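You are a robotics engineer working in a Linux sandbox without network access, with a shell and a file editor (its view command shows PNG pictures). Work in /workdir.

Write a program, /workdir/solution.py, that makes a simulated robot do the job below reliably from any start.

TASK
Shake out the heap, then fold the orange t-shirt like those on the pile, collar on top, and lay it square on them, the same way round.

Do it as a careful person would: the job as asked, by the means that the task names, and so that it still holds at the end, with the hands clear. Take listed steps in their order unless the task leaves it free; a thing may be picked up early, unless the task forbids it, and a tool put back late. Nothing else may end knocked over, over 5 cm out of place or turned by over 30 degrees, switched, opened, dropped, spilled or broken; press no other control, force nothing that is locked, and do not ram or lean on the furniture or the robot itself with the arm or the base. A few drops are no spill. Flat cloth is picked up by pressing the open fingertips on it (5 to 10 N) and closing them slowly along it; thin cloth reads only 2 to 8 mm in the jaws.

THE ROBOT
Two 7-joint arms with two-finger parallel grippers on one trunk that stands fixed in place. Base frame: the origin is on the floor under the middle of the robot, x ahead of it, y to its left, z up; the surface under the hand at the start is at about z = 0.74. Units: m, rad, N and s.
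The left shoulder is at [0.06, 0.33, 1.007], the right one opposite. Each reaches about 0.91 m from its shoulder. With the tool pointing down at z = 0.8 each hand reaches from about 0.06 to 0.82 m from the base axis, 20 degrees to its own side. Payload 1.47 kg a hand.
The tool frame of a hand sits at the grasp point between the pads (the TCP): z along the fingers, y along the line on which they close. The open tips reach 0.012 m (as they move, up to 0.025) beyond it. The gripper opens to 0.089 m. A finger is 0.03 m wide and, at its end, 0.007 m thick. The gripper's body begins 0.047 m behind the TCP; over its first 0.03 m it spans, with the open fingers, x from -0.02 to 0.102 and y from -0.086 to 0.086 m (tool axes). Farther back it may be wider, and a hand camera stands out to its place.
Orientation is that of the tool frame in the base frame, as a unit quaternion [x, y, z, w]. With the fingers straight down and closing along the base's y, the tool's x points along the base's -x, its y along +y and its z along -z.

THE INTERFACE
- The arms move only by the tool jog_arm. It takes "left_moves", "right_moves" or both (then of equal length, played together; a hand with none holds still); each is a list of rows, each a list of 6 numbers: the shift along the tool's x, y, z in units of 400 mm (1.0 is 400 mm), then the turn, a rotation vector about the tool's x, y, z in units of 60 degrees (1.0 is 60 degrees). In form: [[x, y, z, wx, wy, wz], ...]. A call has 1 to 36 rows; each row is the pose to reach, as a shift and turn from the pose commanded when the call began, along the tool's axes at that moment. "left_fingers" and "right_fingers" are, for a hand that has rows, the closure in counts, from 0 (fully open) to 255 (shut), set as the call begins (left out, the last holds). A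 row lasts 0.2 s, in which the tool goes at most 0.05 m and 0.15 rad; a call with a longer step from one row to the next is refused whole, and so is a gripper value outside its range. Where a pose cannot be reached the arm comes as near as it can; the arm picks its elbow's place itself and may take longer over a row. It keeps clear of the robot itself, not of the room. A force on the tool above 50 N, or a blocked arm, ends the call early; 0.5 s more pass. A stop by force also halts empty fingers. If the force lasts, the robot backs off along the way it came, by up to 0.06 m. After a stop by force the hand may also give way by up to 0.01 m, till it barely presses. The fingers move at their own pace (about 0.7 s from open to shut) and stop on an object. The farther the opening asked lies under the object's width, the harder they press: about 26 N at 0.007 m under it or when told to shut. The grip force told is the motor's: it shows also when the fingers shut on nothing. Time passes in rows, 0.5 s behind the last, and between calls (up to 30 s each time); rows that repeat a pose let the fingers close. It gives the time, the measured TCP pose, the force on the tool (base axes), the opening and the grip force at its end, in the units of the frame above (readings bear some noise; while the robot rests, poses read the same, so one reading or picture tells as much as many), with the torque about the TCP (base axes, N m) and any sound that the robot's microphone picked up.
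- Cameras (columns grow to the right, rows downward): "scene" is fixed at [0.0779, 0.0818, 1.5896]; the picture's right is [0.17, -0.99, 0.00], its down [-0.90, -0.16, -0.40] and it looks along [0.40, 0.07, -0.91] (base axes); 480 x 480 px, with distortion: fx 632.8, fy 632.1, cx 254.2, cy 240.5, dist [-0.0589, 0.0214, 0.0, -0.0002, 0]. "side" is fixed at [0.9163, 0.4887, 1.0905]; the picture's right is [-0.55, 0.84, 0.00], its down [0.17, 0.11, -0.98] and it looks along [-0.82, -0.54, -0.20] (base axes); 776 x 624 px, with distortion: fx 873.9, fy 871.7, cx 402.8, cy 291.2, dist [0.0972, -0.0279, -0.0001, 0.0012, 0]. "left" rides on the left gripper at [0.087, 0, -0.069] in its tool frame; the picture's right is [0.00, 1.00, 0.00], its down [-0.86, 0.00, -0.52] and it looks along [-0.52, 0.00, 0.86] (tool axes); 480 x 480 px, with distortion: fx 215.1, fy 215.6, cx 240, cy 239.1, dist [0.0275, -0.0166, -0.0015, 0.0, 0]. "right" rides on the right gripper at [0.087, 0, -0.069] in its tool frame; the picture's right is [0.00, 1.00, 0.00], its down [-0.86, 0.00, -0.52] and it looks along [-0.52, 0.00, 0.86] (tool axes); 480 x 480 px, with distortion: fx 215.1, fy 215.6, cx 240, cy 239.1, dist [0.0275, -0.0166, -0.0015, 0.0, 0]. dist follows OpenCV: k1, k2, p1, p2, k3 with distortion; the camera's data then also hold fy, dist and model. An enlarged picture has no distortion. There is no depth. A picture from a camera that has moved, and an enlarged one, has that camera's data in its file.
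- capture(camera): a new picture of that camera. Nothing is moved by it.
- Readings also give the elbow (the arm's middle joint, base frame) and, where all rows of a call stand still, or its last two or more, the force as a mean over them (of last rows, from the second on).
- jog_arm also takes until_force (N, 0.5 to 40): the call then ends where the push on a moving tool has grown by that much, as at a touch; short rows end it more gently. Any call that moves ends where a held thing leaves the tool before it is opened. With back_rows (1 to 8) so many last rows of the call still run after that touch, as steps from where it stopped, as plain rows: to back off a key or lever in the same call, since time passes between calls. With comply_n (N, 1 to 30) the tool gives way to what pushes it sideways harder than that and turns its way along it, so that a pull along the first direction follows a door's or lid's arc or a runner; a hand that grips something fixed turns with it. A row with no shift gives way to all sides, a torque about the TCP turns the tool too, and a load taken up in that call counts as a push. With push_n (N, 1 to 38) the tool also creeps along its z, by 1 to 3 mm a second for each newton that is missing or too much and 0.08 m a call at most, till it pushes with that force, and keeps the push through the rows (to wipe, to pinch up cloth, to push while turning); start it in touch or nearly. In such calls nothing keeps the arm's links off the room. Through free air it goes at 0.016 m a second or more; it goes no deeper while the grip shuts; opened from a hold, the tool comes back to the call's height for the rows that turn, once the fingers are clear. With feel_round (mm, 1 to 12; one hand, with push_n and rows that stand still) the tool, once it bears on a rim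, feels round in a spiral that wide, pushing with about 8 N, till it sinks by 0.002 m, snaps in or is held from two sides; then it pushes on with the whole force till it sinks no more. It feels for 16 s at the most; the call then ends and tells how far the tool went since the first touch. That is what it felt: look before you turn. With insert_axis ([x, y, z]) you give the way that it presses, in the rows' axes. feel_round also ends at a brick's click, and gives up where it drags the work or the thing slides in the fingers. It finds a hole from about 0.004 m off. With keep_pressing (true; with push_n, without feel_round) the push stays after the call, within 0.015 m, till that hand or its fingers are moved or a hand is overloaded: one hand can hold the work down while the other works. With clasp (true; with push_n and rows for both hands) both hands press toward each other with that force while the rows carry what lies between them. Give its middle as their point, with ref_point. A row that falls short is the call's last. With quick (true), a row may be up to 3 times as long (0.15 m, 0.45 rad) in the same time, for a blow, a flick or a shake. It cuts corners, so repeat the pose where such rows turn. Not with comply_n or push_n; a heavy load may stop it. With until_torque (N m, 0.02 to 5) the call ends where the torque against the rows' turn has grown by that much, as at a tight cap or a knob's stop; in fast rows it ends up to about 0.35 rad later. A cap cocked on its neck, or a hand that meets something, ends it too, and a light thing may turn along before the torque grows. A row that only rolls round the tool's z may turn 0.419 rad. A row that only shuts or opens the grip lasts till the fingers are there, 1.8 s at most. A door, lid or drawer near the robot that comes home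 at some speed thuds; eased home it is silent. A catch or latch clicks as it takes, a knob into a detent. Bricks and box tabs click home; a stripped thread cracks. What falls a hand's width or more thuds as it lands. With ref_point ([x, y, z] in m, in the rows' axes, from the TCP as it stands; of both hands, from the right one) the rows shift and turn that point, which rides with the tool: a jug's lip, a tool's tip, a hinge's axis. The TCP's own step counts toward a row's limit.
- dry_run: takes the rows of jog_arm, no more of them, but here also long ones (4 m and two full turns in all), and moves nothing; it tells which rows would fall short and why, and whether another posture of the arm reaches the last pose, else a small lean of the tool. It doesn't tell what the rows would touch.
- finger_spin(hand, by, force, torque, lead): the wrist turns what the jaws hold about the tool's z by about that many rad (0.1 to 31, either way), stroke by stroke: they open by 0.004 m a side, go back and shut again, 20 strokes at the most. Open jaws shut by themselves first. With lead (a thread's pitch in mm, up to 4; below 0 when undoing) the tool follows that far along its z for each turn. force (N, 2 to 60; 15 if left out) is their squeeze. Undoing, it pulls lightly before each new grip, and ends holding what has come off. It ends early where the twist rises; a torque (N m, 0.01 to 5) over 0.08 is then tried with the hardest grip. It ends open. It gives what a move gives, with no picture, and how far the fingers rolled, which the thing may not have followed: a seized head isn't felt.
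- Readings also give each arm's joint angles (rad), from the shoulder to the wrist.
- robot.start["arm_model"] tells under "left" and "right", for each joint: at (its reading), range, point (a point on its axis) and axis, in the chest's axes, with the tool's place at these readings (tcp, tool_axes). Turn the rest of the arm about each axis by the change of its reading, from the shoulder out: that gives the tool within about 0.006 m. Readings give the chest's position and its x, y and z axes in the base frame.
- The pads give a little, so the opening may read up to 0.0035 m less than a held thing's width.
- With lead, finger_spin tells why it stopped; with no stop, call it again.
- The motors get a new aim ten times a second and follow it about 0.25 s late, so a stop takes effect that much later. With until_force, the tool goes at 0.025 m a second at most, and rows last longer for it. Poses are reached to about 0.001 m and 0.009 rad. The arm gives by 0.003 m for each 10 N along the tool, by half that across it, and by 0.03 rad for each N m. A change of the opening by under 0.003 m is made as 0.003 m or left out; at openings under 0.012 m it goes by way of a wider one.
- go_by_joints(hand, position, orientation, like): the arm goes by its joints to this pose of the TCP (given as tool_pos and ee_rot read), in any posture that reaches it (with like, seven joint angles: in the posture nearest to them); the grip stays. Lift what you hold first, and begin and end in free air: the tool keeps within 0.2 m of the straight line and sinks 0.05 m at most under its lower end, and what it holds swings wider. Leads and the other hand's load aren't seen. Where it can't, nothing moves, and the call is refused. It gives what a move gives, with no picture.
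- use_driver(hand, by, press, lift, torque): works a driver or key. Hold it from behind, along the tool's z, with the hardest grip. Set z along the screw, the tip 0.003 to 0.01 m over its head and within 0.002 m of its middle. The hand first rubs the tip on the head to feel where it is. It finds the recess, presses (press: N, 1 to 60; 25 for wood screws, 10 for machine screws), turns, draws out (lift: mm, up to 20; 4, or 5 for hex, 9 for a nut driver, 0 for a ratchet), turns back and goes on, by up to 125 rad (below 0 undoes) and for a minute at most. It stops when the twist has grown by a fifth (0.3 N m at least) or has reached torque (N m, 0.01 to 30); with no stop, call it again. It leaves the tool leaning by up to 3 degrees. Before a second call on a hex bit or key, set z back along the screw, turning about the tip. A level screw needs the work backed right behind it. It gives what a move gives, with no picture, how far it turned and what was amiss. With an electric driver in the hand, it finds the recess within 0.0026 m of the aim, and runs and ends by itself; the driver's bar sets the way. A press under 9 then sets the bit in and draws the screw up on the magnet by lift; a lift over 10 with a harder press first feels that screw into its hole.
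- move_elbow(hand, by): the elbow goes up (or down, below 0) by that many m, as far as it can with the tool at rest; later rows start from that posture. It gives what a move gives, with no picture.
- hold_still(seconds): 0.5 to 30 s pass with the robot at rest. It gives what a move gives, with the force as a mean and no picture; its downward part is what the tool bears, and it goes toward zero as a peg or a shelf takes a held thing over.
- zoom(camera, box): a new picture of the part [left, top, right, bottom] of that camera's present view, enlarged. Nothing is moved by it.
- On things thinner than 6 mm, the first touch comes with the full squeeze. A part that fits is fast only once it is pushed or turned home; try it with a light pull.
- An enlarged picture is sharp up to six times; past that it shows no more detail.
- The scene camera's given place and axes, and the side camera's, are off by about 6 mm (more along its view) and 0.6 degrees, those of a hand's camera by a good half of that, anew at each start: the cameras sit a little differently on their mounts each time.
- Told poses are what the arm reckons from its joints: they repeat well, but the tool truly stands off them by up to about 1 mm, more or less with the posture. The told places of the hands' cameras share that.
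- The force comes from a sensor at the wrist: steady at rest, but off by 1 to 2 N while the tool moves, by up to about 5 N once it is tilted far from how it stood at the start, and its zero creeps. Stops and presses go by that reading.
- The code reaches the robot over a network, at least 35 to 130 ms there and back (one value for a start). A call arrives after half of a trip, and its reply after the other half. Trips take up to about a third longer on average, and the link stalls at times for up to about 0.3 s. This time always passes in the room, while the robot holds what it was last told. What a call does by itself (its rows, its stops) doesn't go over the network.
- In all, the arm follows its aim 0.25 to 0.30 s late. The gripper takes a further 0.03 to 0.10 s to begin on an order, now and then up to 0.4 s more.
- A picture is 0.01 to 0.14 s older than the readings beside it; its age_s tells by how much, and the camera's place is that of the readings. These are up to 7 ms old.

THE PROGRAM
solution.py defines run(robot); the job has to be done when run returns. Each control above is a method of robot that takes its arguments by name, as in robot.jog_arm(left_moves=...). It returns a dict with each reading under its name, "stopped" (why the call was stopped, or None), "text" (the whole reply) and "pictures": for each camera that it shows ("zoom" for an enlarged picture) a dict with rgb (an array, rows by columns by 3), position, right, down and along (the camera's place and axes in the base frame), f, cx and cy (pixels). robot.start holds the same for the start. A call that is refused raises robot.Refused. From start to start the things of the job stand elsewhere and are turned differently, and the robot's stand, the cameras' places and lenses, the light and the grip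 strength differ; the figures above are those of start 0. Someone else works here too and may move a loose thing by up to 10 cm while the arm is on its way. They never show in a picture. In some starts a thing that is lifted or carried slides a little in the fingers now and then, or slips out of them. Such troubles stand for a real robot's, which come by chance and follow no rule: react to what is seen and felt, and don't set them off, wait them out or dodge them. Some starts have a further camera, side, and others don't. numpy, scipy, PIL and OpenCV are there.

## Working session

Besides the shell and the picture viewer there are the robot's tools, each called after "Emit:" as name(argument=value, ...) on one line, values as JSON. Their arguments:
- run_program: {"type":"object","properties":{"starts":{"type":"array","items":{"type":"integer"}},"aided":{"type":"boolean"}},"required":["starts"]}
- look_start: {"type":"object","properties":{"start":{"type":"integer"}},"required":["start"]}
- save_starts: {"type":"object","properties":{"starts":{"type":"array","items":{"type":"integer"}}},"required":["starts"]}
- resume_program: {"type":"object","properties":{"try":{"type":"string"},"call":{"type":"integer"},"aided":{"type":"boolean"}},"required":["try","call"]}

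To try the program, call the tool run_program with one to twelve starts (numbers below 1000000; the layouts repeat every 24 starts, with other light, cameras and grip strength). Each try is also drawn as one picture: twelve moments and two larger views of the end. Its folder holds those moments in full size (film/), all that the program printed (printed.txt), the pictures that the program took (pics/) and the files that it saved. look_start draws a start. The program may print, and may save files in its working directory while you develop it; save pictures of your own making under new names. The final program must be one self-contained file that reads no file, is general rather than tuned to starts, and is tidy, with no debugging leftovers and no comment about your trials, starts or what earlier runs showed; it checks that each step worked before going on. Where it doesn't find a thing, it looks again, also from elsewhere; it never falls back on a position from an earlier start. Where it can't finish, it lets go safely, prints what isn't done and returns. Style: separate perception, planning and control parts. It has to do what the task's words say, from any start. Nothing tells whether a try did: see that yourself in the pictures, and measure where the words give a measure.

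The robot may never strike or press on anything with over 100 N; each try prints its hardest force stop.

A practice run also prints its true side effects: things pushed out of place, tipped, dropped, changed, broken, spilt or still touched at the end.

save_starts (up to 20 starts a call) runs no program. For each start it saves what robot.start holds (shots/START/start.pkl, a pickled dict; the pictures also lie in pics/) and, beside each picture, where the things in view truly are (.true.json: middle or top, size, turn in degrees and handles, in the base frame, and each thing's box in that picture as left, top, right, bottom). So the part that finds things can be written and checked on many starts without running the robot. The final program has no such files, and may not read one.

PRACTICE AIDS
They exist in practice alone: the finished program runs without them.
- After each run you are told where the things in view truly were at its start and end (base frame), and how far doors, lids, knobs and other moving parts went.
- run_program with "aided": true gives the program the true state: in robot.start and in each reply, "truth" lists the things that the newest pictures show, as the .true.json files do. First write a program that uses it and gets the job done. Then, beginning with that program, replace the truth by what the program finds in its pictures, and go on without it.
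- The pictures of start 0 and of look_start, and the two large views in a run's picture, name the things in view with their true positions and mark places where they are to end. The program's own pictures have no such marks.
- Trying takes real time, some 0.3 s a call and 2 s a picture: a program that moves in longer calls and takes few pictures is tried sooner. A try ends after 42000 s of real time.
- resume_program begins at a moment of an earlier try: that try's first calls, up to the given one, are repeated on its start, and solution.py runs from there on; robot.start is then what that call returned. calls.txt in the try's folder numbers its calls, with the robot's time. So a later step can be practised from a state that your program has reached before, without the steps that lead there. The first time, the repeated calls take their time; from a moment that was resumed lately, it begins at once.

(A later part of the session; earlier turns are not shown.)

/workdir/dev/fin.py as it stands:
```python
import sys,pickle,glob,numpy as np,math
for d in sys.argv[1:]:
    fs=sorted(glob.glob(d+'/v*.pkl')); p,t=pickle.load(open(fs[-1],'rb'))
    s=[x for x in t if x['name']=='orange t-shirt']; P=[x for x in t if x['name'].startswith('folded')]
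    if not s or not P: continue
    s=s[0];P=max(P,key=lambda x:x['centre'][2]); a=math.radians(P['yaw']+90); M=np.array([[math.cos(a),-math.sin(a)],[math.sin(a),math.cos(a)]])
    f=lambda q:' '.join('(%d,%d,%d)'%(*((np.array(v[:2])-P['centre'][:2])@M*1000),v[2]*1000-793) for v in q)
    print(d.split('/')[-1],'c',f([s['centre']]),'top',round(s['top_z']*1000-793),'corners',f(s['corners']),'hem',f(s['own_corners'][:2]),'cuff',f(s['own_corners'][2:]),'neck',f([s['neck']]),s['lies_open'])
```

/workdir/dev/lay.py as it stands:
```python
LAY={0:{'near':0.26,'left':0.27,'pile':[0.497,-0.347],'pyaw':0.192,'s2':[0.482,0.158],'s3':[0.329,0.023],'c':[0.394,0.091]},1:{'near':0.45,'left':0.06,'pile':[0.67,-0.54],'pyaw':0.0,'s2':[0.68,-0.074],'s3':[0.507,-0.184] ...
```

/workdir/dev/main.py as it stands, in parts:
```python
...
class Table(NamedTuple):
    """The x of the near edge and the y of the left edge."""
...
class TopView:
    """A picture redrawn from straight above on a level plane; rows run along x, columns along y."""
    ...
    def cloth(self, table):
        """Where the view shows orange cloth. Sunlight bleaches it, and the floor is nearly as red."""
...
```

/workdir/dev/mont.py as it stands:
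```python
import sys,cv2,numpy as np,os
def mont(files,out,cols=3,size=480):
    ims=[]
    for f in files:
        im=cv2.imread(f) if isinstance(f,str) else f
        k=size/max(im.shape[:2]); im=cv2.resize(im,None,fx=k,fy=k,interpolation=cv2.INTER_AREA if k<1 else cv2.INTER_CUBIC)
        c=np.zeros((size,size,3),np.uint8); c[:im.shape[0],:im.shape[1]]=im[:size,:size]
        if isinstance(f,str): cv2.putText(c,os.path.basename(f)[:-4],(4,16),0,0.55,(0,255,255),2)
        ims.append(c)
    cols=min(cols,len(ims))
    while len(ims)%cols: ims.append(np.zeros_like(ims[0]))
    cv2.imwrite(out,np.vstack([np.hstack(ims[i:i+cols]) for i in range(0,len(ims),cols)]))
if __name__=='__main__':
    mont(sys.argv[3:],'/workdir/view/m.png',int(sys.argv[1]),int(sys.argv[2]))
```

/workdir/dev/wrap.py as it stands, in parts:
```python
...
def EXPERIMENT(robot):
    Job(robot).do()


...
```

```bash
cd /workdir; cat > dev/st.sh <<'E'
#!/bin/bash
# st.sh run : one line of trouble per start
for d in $(ls -d /workdir/runs/$1_start* | sort -V); do echo "${d##*/} $(grep -c PIC $d/log.txt) pics; $(grep -E '^END|Trouble:|Slipped:|Error' $d/log.txt | cut -c1-120)"; grep -B1 -E "STOP|REFUSED" $d/log.txt | grep -v "^--" | paste - - | grep -v "as much as was asked" | sed 's/EXPERIMENT.//;s/|[LR] .*STOP//;s/left joints allow.*//' | cut -c1-260; done
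E
chmod +x dev/st.sh; dev/st.sh 019; python3 dev/fin.py $(ls -d runs/019_start* | sort -V)
```

```text
019_start0 12 pics; END ok
86 t112 fold_sides/fold_under/pinch_in_line/pinch/move  |R [0.634, 0.118, 0.836] F[-0.0, -0.0, 0.0] g41.8 q3 2.1 q7 0.4	REFUSED go_by_joints EXPERIMENT/fold_sides/fold_under/pinch_in_line/pinch/right_elbows it found no way there; nothing moved
019_start2 12 pics; END ok
019_start4 4 pics; <run_path>.Trouble: an arm could not reach
24 t39 shake_by_ends/grip   None | left hand out of reach, approached as far as the arm can: row 1 (row 1: the arm can't take that pose from this posture; short by 0.0 m and 0.07 rad) 
019_start5 5 pics; 
53 t68 shake_by_hem/pinch_in_line/pinch/grip  |L [0.79, -0.022, 0.771] F[0.0, 0.0, 5.0] g3.6 q3 -0.2 q7 -0.0	REFUSED jog_arm EXPERIMENT/shake_by_hem/move row 19 steps farther than a row can; nothing moved
019_start7 12 pics; END ok
019_start8 12 pics; END ok
019_start9 12 pics; END ok
019_start11 12 pics; END ok
019_start13 12 pics; END ok
019_start14 12 pics; END ok
019_start16 7 pics; <run_path>.Trouble: the shirt does not lie flat
019_start22 6 pics; <run_path>.Trouble: an arm could not reach
106 t133 fold_sides/fold_under/cloth_at/look/move   None | right hand out of reach, approached as far as the arm can: row 1 (row 1: the arm would meet the other arm; short by 0.009 m and 0.0 rad) 
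019_start0 c (-10,0,18) top 42 corners (86,-105,18) (56,125,-3) (-104,70,20) (-106,-89,16) hem (13,95,1) (88,-29,9) cuff (5,-3,16) (63,41,21) neck (92,-24,6) 0.28
019_start2 c (-8,19,12) top 41 corners (80,116,-4) (-107,101,22) (-106,-71,17) (74,-92,10) hem (91,86,4) (63,-52,23) cuff (50,7,20) (36,28,10) neck (103,33,2) 0.31
019_start7 c (-8,10,15) top 40 corners (78,121,6) (-107,87,9) (-98,-81,9) (83,-80,18) hem (68,72,7) (70,-60,14) cuff (44,10,19) (60,0,8) neck (97,14,2) 0.29
019_start8 c (-10,3,14) top 40 corners (88,-95,25) (73,110,2) (-111,81,23) (-108,-81,25) hem (80,64,6) (69,-91,26) cuff (41,23,19) (28,4,8) neck (96,-1,2) 0.29
019_start9 c (-15,5,14) top 38 corners (90,-93,24) (81,107,11) (-123,79,15) (-119,-77,17) hem (68,68,7) (71,-44,17) cuff (53,20,15) (19,-9,8) neck (98,0,2) 0.29
019_start11 c (-11,-1,15) top 39 corners (85,85,20) (-109,85,29) (-101,-85,14) (93,-93,23) hem (83,58,7) (73,-57,5) cuff (40,15,20) (16,-29,13) neck (97,3,2) 0.27
019_start13 c (-15,-1,15) top 41 corners (83,97,14) (-112,84,24) (-114,-89,25) (82,-105,13) hem (72,73,2) (85,-88,2) cuff (34,18,19) (18,-20,12) neck (97,-2,2) 0.3
019_start14 c (-11,4,13) top 36 corners (86,108,2) (-116,86,18) (-105,-83,16) (96,-86,16) hem (76,82,5) (70,-65,8) cuff (41,11,15) (43,-14,14) neck (103,-1,2) 0.31
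```

```bash
cd /workdir && python3 dev/ov.py 4 420 0.16 runs/019_start{0,11,13,2,9,7,8,14}/v11.pkl && cp view/m.png view/a.png && python3 dev/ov.py 8 240 0.25 runs/019_start{0,11,13,2,9,7,8,14}/v06.pkl runs/019_start{0,11,13,2,9,7,8,14}/v07.pkl runs/019_start{0,11,13,2,9,7,8,14}/v08.pkl
```

```text
(no output)
```

View /workdir/view/a.png

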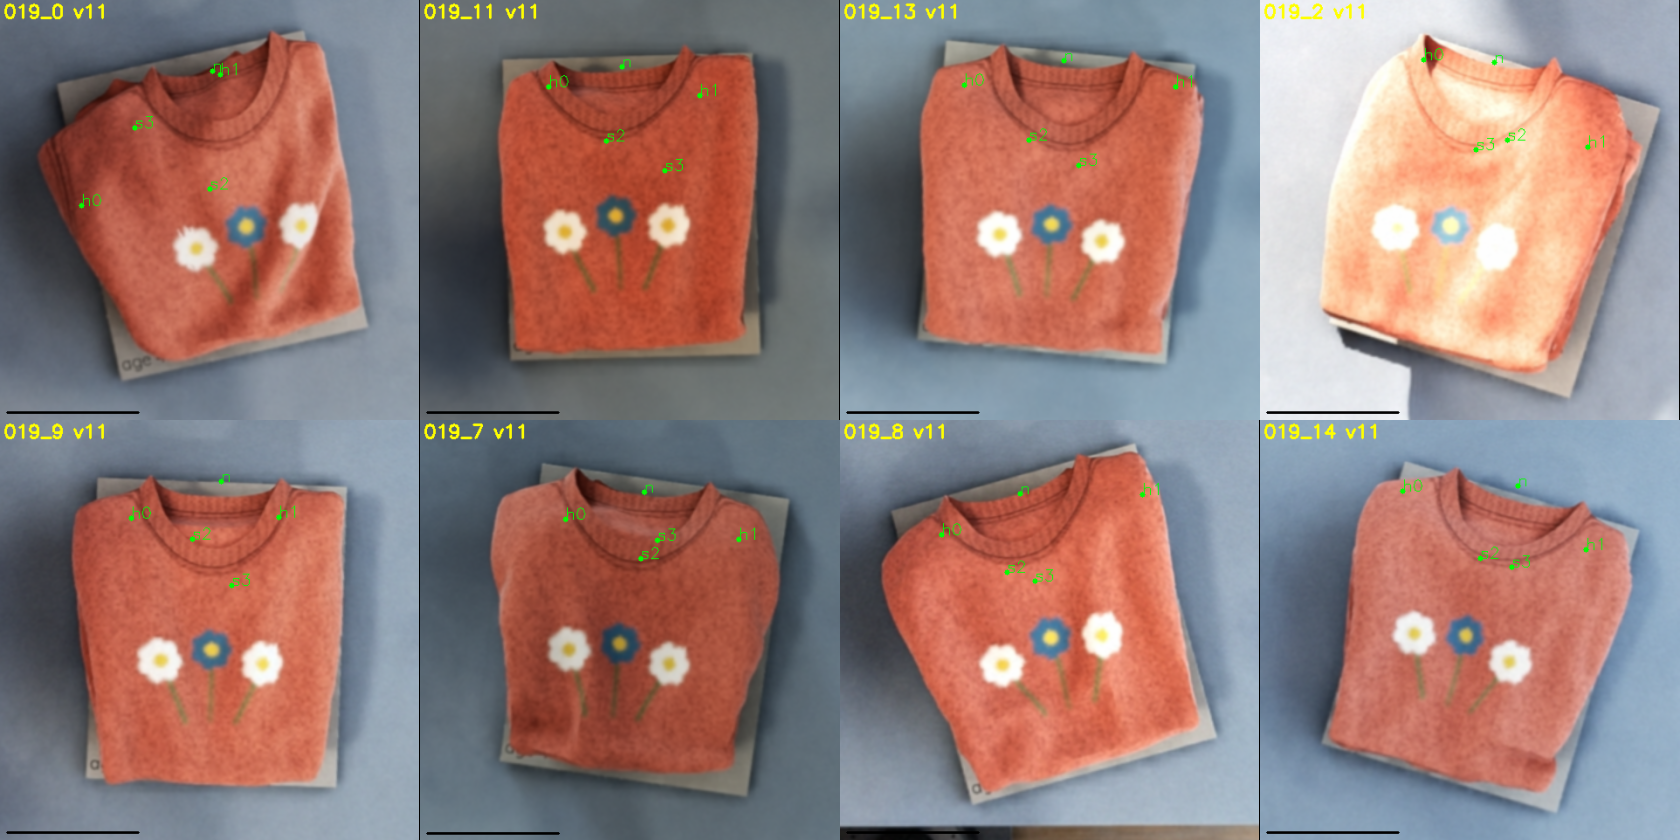

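View /workdir/view/m.png

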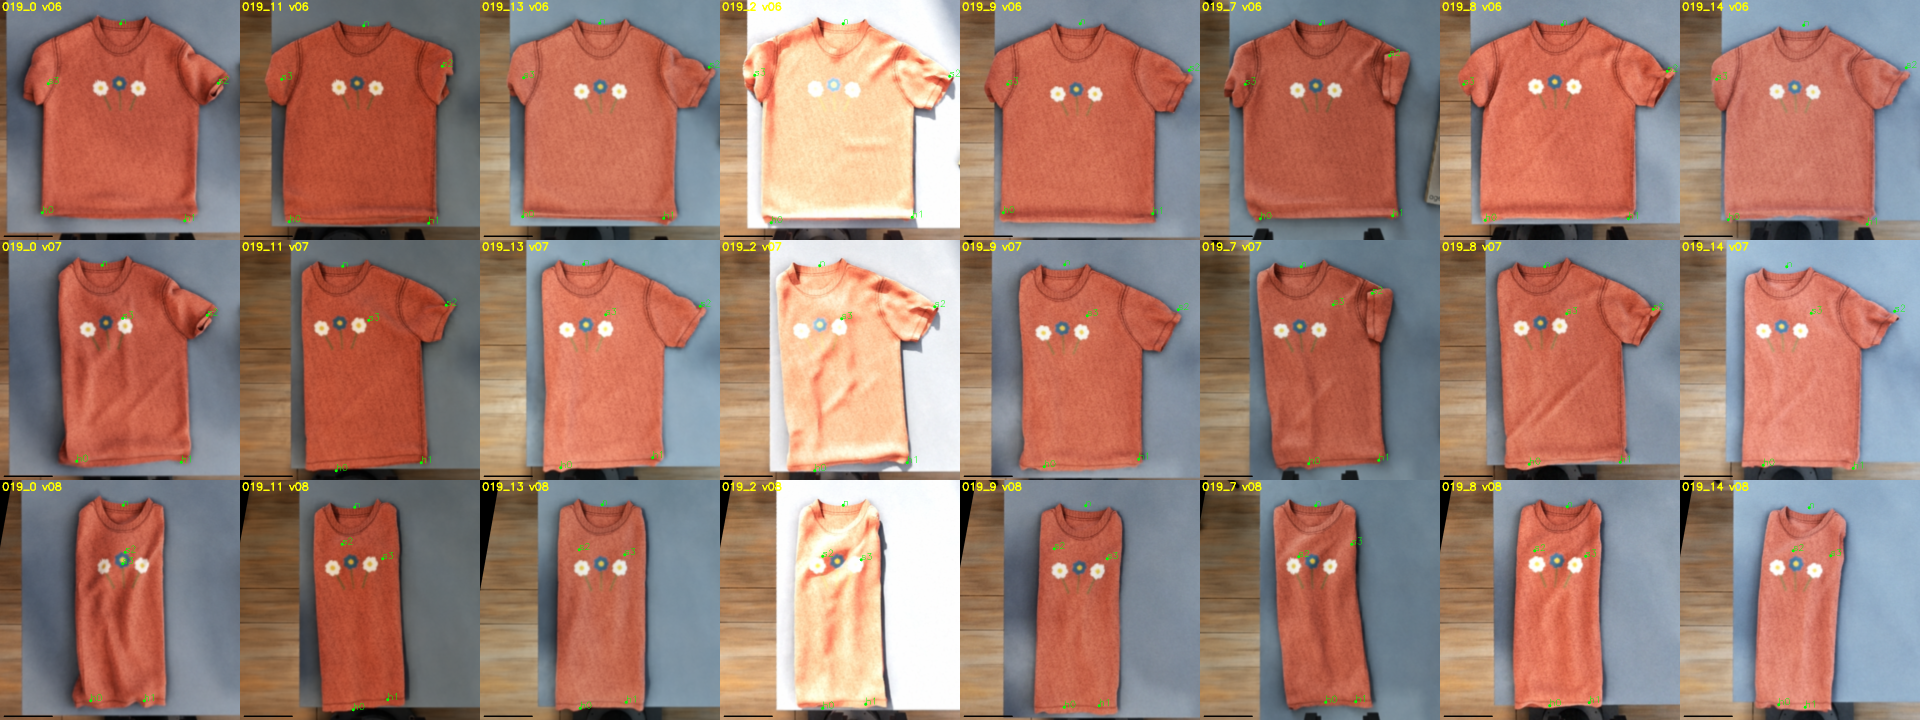

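```bash
cd /workdir
for n in 0 11 13 2 9 7 8 14; do echo -n "$n: "; grep -E "lay_on_pile/pinch/grip" runs/019_start$n/log.txt | grep -o " g[0-9.]*" | tr '\n' ' '; grep squared_box runs/019_start$n/log.txt | sed -n 2p | cut -c1-80; done
grep -E "shake_by_ends/(move|grip)" runs/019_start4/log.txt | tail -2 | cut -c1-220;  sed 's/EXPERIMENT.//;s/\.0,/,/g' runs/019_start22/log.txt | grep -v "^ \|PIC" | tail -12 | cut -c1-200; grep -E "plan_site|flat_sh" runs/019_start22/log.txt; grep -E "q3 (1\.[2-9]|2)" runs/019_start0/log.txt | sed 's/EXPERIMENT.//;s/\.0,/,/g' | head -4 | cut -c1-200
python3 - <<'E'
import sys; sys.path.insert(0,'dev')
from mont import mont; from ov import ov
import cv2
ims=[cv2.imread(f'runs/019_start{n}/sideview_{h}.jpg') for h in ('left','right') for n in (11,13,9,14)]
ims+=[ov('runs/019_start16/v05.pkl',.28),ov('runs/019_start16/v06.pkl',.28),ov('runs/019_start16/v07.pkl',.28),ov('runs/019_start22/v06.pkl',.28)]
mont(ims,'view/m.png',4,420)
E
```

```text
0:  g4.3  g6.8   = squared_box ('box', [0.489, 0.066], [0.013, 0.442, 0.197]) []
11:  g6.5  g6.0   = squared_box ('box', [0.614, -0.01], [0.047, 0.441, 0.181]) []
13:  g6.6  g4.3   = squared_box ('box', [0.512, -0.019], [-0.012, 0.444, 0.186]) []
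2:  g4.5  g4.8   = squared_box ('box', [0.575, -0.024], [-0.097, 0.444, 0.218]) []
9:  g6.1  g4.9   = squared_box ('box', [0.471, 0.012], [-0.023, 0.436, 0.176]) []
7:  g4.8  g4.3   = squared_box ('box', [0.477, -0.008], [0.076, 0.443, 0.182]) []
8:  g6.0  g6.4   = squared_box ('box', [0.51, -0.017], [-0.014, 0.44, 0.188]) []
14:  g6.8  g5.2   = squared_box ('box', [0.493, -0.025], [-0.076, 0.425, 0.172]) []
21 t35 EXPERIMENT/shake_by_ends/move  |L [0.373, -0.235, 0.804] F[9.0, 1.0, 0.0] g3.6 q3 0.2 q7 0.8 |R [0.718, -0.25, 0.805] F[-9.0, -1.0, -0.0] g3.1 q3 -0.4 q7 -2.1
24 t39 EXPERIMENT/shake_by_ends/grip  |L [0.387, -0.232, 0.81] F[1.0, 0.0, 0.0] g29.7 q3 0.2 q7 0.8 |R [0.717, -0.253, 0.804] F[-0.0, -0.0, 0.0] g30.0 q3 -0.4 q7 -2.1
82 t116 fold_sides/fold_under/pinch_in_line/pinch/grip  |L [0.749, -0.05, 0.769] F[-0, 1, 4.0] g4.0 q3 -0.5 q7 0.4
85 t120 fold_sides/fold_under/move  |L [0.754, 0.006, 0.782] F[-0, -0, -0.0] g4.0 q3 -0.5 q7 0.3 |R [0.448, 0.01, 0.782] F[0, 0, -0.0] g3.6 q3 0.6 q7 -0.0
88 t122 fold_sides/fold_under/move  |L [0.752, 0.019, 0.772] F[-0, -0, 1.0] g4.0 q3 0.1 q7 -0.3
91 t124 fold_sides/fold_under/grip  |L [0.752, 0.019, 0.772] F[-0, -0, 0.0] g20.0 q3 0.1 q7 -0.3
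94 t126 fold_sides/fold_under/move  |L [0.629, 0.251, 0.96] F[-1, -0, -1.0] g20.0 q3 -0.4 q7 0.1
97 t128 fold_sides/fold_under/move  |R [0.452, 0.034, 0.776] F[-0, 1, 0.0] g3.6 q3 -0.1 q7 1.0
100 t129 fold_sides/fold_under/grip  |R [0.451, 0.034, 0.776] F[-0, 0, 0.0] g19.6 q3 -0.1 q7 1.0
103 t131 fold_sides/fold_under/move  |R [0.452, 0.07, 0.846] F[-1, -0, 0.0] g19.6 q3 -0.0 q7 1.0
106 t133 fold_sides/fold_under/cloth_at/look/move  |L [0.63, 0.251, 0.961] F[-0, 0, 0.0] g20.0 q3 -0.4 q7 0.1 |R [0.452, 0.07, 0.883] F[-0, 0, 0.0] g19.6 q3 -0.0 q7 1.0
TROUBLE  height)
<run_path>.Trouble: an arm could not reach

  = plan_site Site(sideways=array([ 0.617, -0.02 ]), flat=array([ 0.437, -0.12 ]), strip=np.float64(-0.044999999999999166)) [('box', [0.63, -0.511], [-0.132, 0.219, 0.182])]
  = flat_shirt ('box', [0.618, -0.129], [-0.041, 0.411, 0.295]) []
6 t13 cloth_at/look/move  |L [0.418, 0.514, 1.064] F[-0, 0, 0.0] g88.9 q3 -0.6 q7 -0.3 |R [0.314, 0.094, 1.002] F[-0, -0, 0.0] g88.9 q3 1.4 q7 1.0
61 t79 shake_by_hem/move  |L [0.489, 0.168, 1.241] F[-1, -1, -0.0] g4.3 q3 -0.3 q7 2.2 |R [0.488, -0.097, 1.242] F[-0, 0, 0.0] g2.9 q3 2.3 q7 -0.7
64 t81 shake_by_hem/shake/move  |L [0.489, 0.18, 1.241] F[-1, -1, -0.0] g4.3 q3 -0.3 q7 2.1 |R [0.488, -0.109, 1.242] F[0, 1, 0.0] g2.9 q3 2.3 q7 -0.7
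67 t84 shake_by_hem/shake  |L [0.488, 0.18, 1.24] F[-1, -2, -0.0] g4.3 q3 -0.3 q7 2.1 |R [0.489, -0.11, 1.241] F[0, 1, 0.0] g2.9 q3 2.3 q7 -0.7
```

View /workdir/view/m.png

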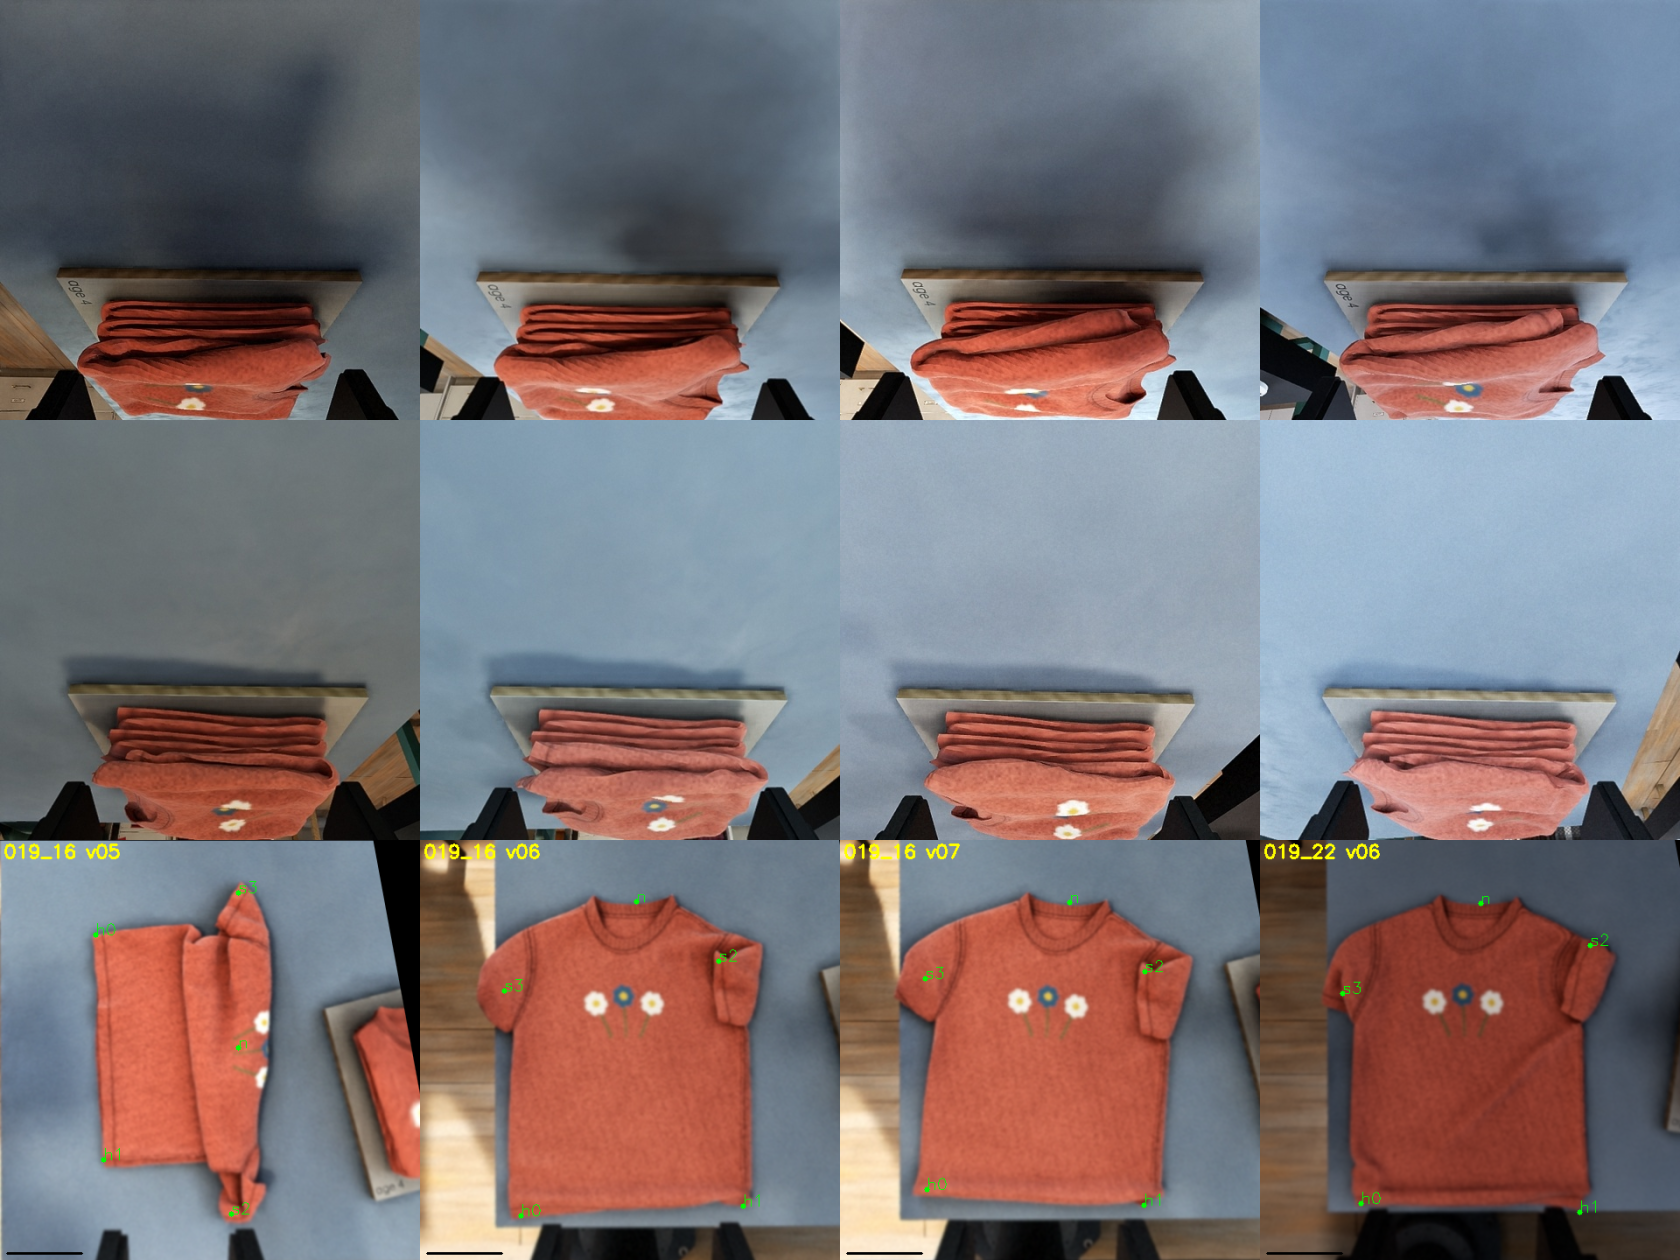

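```bash
cd /workdir && for n in 0 2 7 8 9 11 13 14; do echo -n "$n: "; grep -E "fold_under/pinch_in_line/pinch/grip" runs/019_start$n/log.txt | sed -E 's/.*\|([LR]) \[([^]]*)\] F\[[^,]*,[^,]*, ([^]]*)\] (g[0-9.]*).*/\1 \3 \4/' | tr '\n' ';'; grep -E "shake_by_hem/.*pinch/grip" runs/019_start$n/log.txt | grep -o " g[0-9.]*" | tr '\n' ' '; echo; done; python3 - <<'E'
import sys,re; sys.path.insert(0,'dev')
from mont import mont; from ov import ov
import cv2,numpy as np,pickle
ims=[]
for v in (6,7,8):
  for n in (0,2,7,11,13):
    f=f'runs/019_start{n}/v0{v}.pkl'; t=[x for x in pickle.load(open(f,'rb'))[1] if x['name']=='orange t-shirt'][0]
    im=ov(f,.24,z=.004); g=im[...,1].astype('f4'); g=cv2.GaussianBlur(g,(0,0),1.5); m=cv2.GaussianBlur(g,(0,0),25)
    ims.append(cv2.cvtColor((128+(g/m-1)*500).clip(0,255).astype('u1'),cv2.COLOR_GRAY2BGR))
mont(ims,'view/m.png',5,380)
E
```

```text
0: L 11.0 g4.3;R 6.0 g4.0;R 9.0 g5.0;L 6.0 g4.3; g3.2  g4.7 
2: L 6.0 g4.5;R 5.0 g3.6;R 10.0 g3.9;L 5.0 g3.9; g5.1  g3.6 
7: L 10.0 g4.8;R 5.0 g4.0;R 6.0 g4.8;L 6.0 g4.8; g4.8  g4.8 
8: L 10.0 g3.6;R 7.0 g4.4;R 12.0 g5.6;L 6.0 g4.4; g4.8  g3.6 
9: L 8.0 g4.1;R 5.0 g4.3;R 9.0 g4.9;L 3.0 g4.1; g4.9  g4.9 
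11: L 6.0 g3.6;R 4.0 g3.6;L 6.0 g5.3;R 3.0 g4.0; g3.6  g2.9 
13: L 8.0 g3.9;R 5.0 g3.9;R 8.0 g4.3;L 4.0 g3.5; g2.7  g3.9 
14: L 10.0 g6.4;R 5.0 g5.2;R 6.0 g4.0;L 6.0 g5.2; g4.0  g4.4 
```

View /workdir/view/m.png

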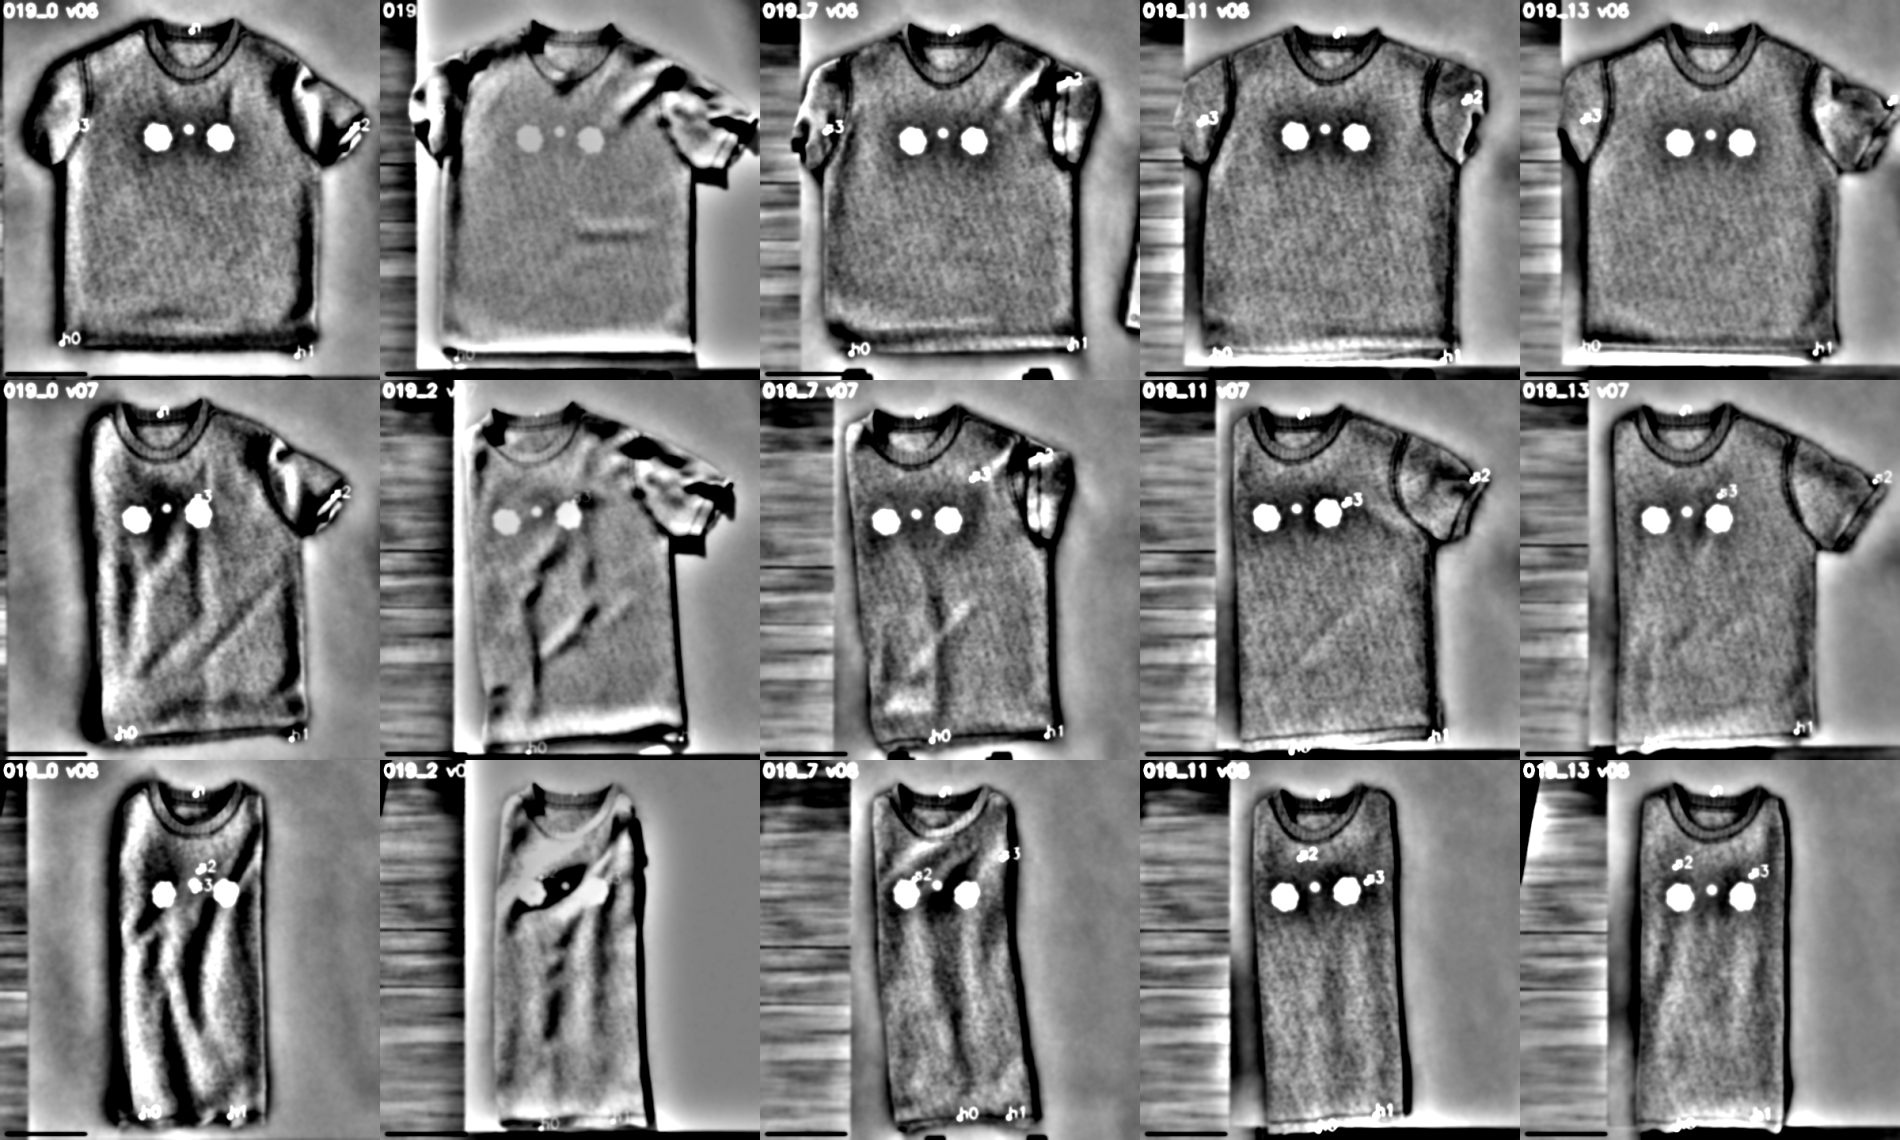

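```bash
cd /workdir && cat > /tmp/v.py <<'E'
import sys,pickle
sys.path.insert(0,'/workdir/dev')
from main import *; from lay import LAY; from mont import mont
L=LAY[2]; T=Table(L['near'],L['left']); A=[];B=[]
for k,c,z,h in ((6,(.57,-.06),.005,.26),(8,(.57,-.02),.005,.26),(10,(.58,-.23),.045,.18),(11,(.58,-.23),.065,.18)):
    p,t=pickle.load(open(f'/workdir/runs/019_start2/v{k:02d}.pkl','rb')); c=np.array(c)
    v=TopView(p,c-h,c+h,z); m=v.cloth(T)
    A.append(v.rgb[::-1,::-1,::-1].astype('u1').copy()); B.append(np.dstack([m[::-1,::-1].astype('u1')*255]*3))
    if k==10:
        for row in (120,200): print([tuple(v.rgb[::-1,::-1][row,j].round().astype(int).tolist()) for j in range(55,125,6)])
mont(A+B,'/workdir/view/m.png',4,400)
E
python3 /tmp/v.py; grep -E "folded_box" runs/019_start2/log.txt
```

```text
[(254, 195, 154), (243, 139, 106), (183, 94, 79), (37, 40, 53), (77, 79, 87), (219, 221, 226), (224, 227, 230), (229, 231, 235), (230, 231, 235), (230, 232, 237), (230, 233, 237), (232, 234, 237)]
[(254, 198, 156), (254, 199, 158), (166, 90, 74), (34, 36, 47), (71, 71, 80), (216, 219, 222), (222, 223, 226), (224, 224, 227), (225, 225, 229), (223, 222, 226), (223, 225, 227), (223, 224, 226)]
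  = folded_box ('box', [0.555, -0.483], [-0.533, 0.221, 0.183]) []
  = folded_box ('box', [0.554, -0.482], [-0.528, 0.221, 0.184]) []
  = folded_box ('box', [0.576, -0.308], [-0.297, 0.221, 0.185]) []
  = folded_box ('box', [0.559, -0.46], [-0.564, 0.236, 0.209]) []
```

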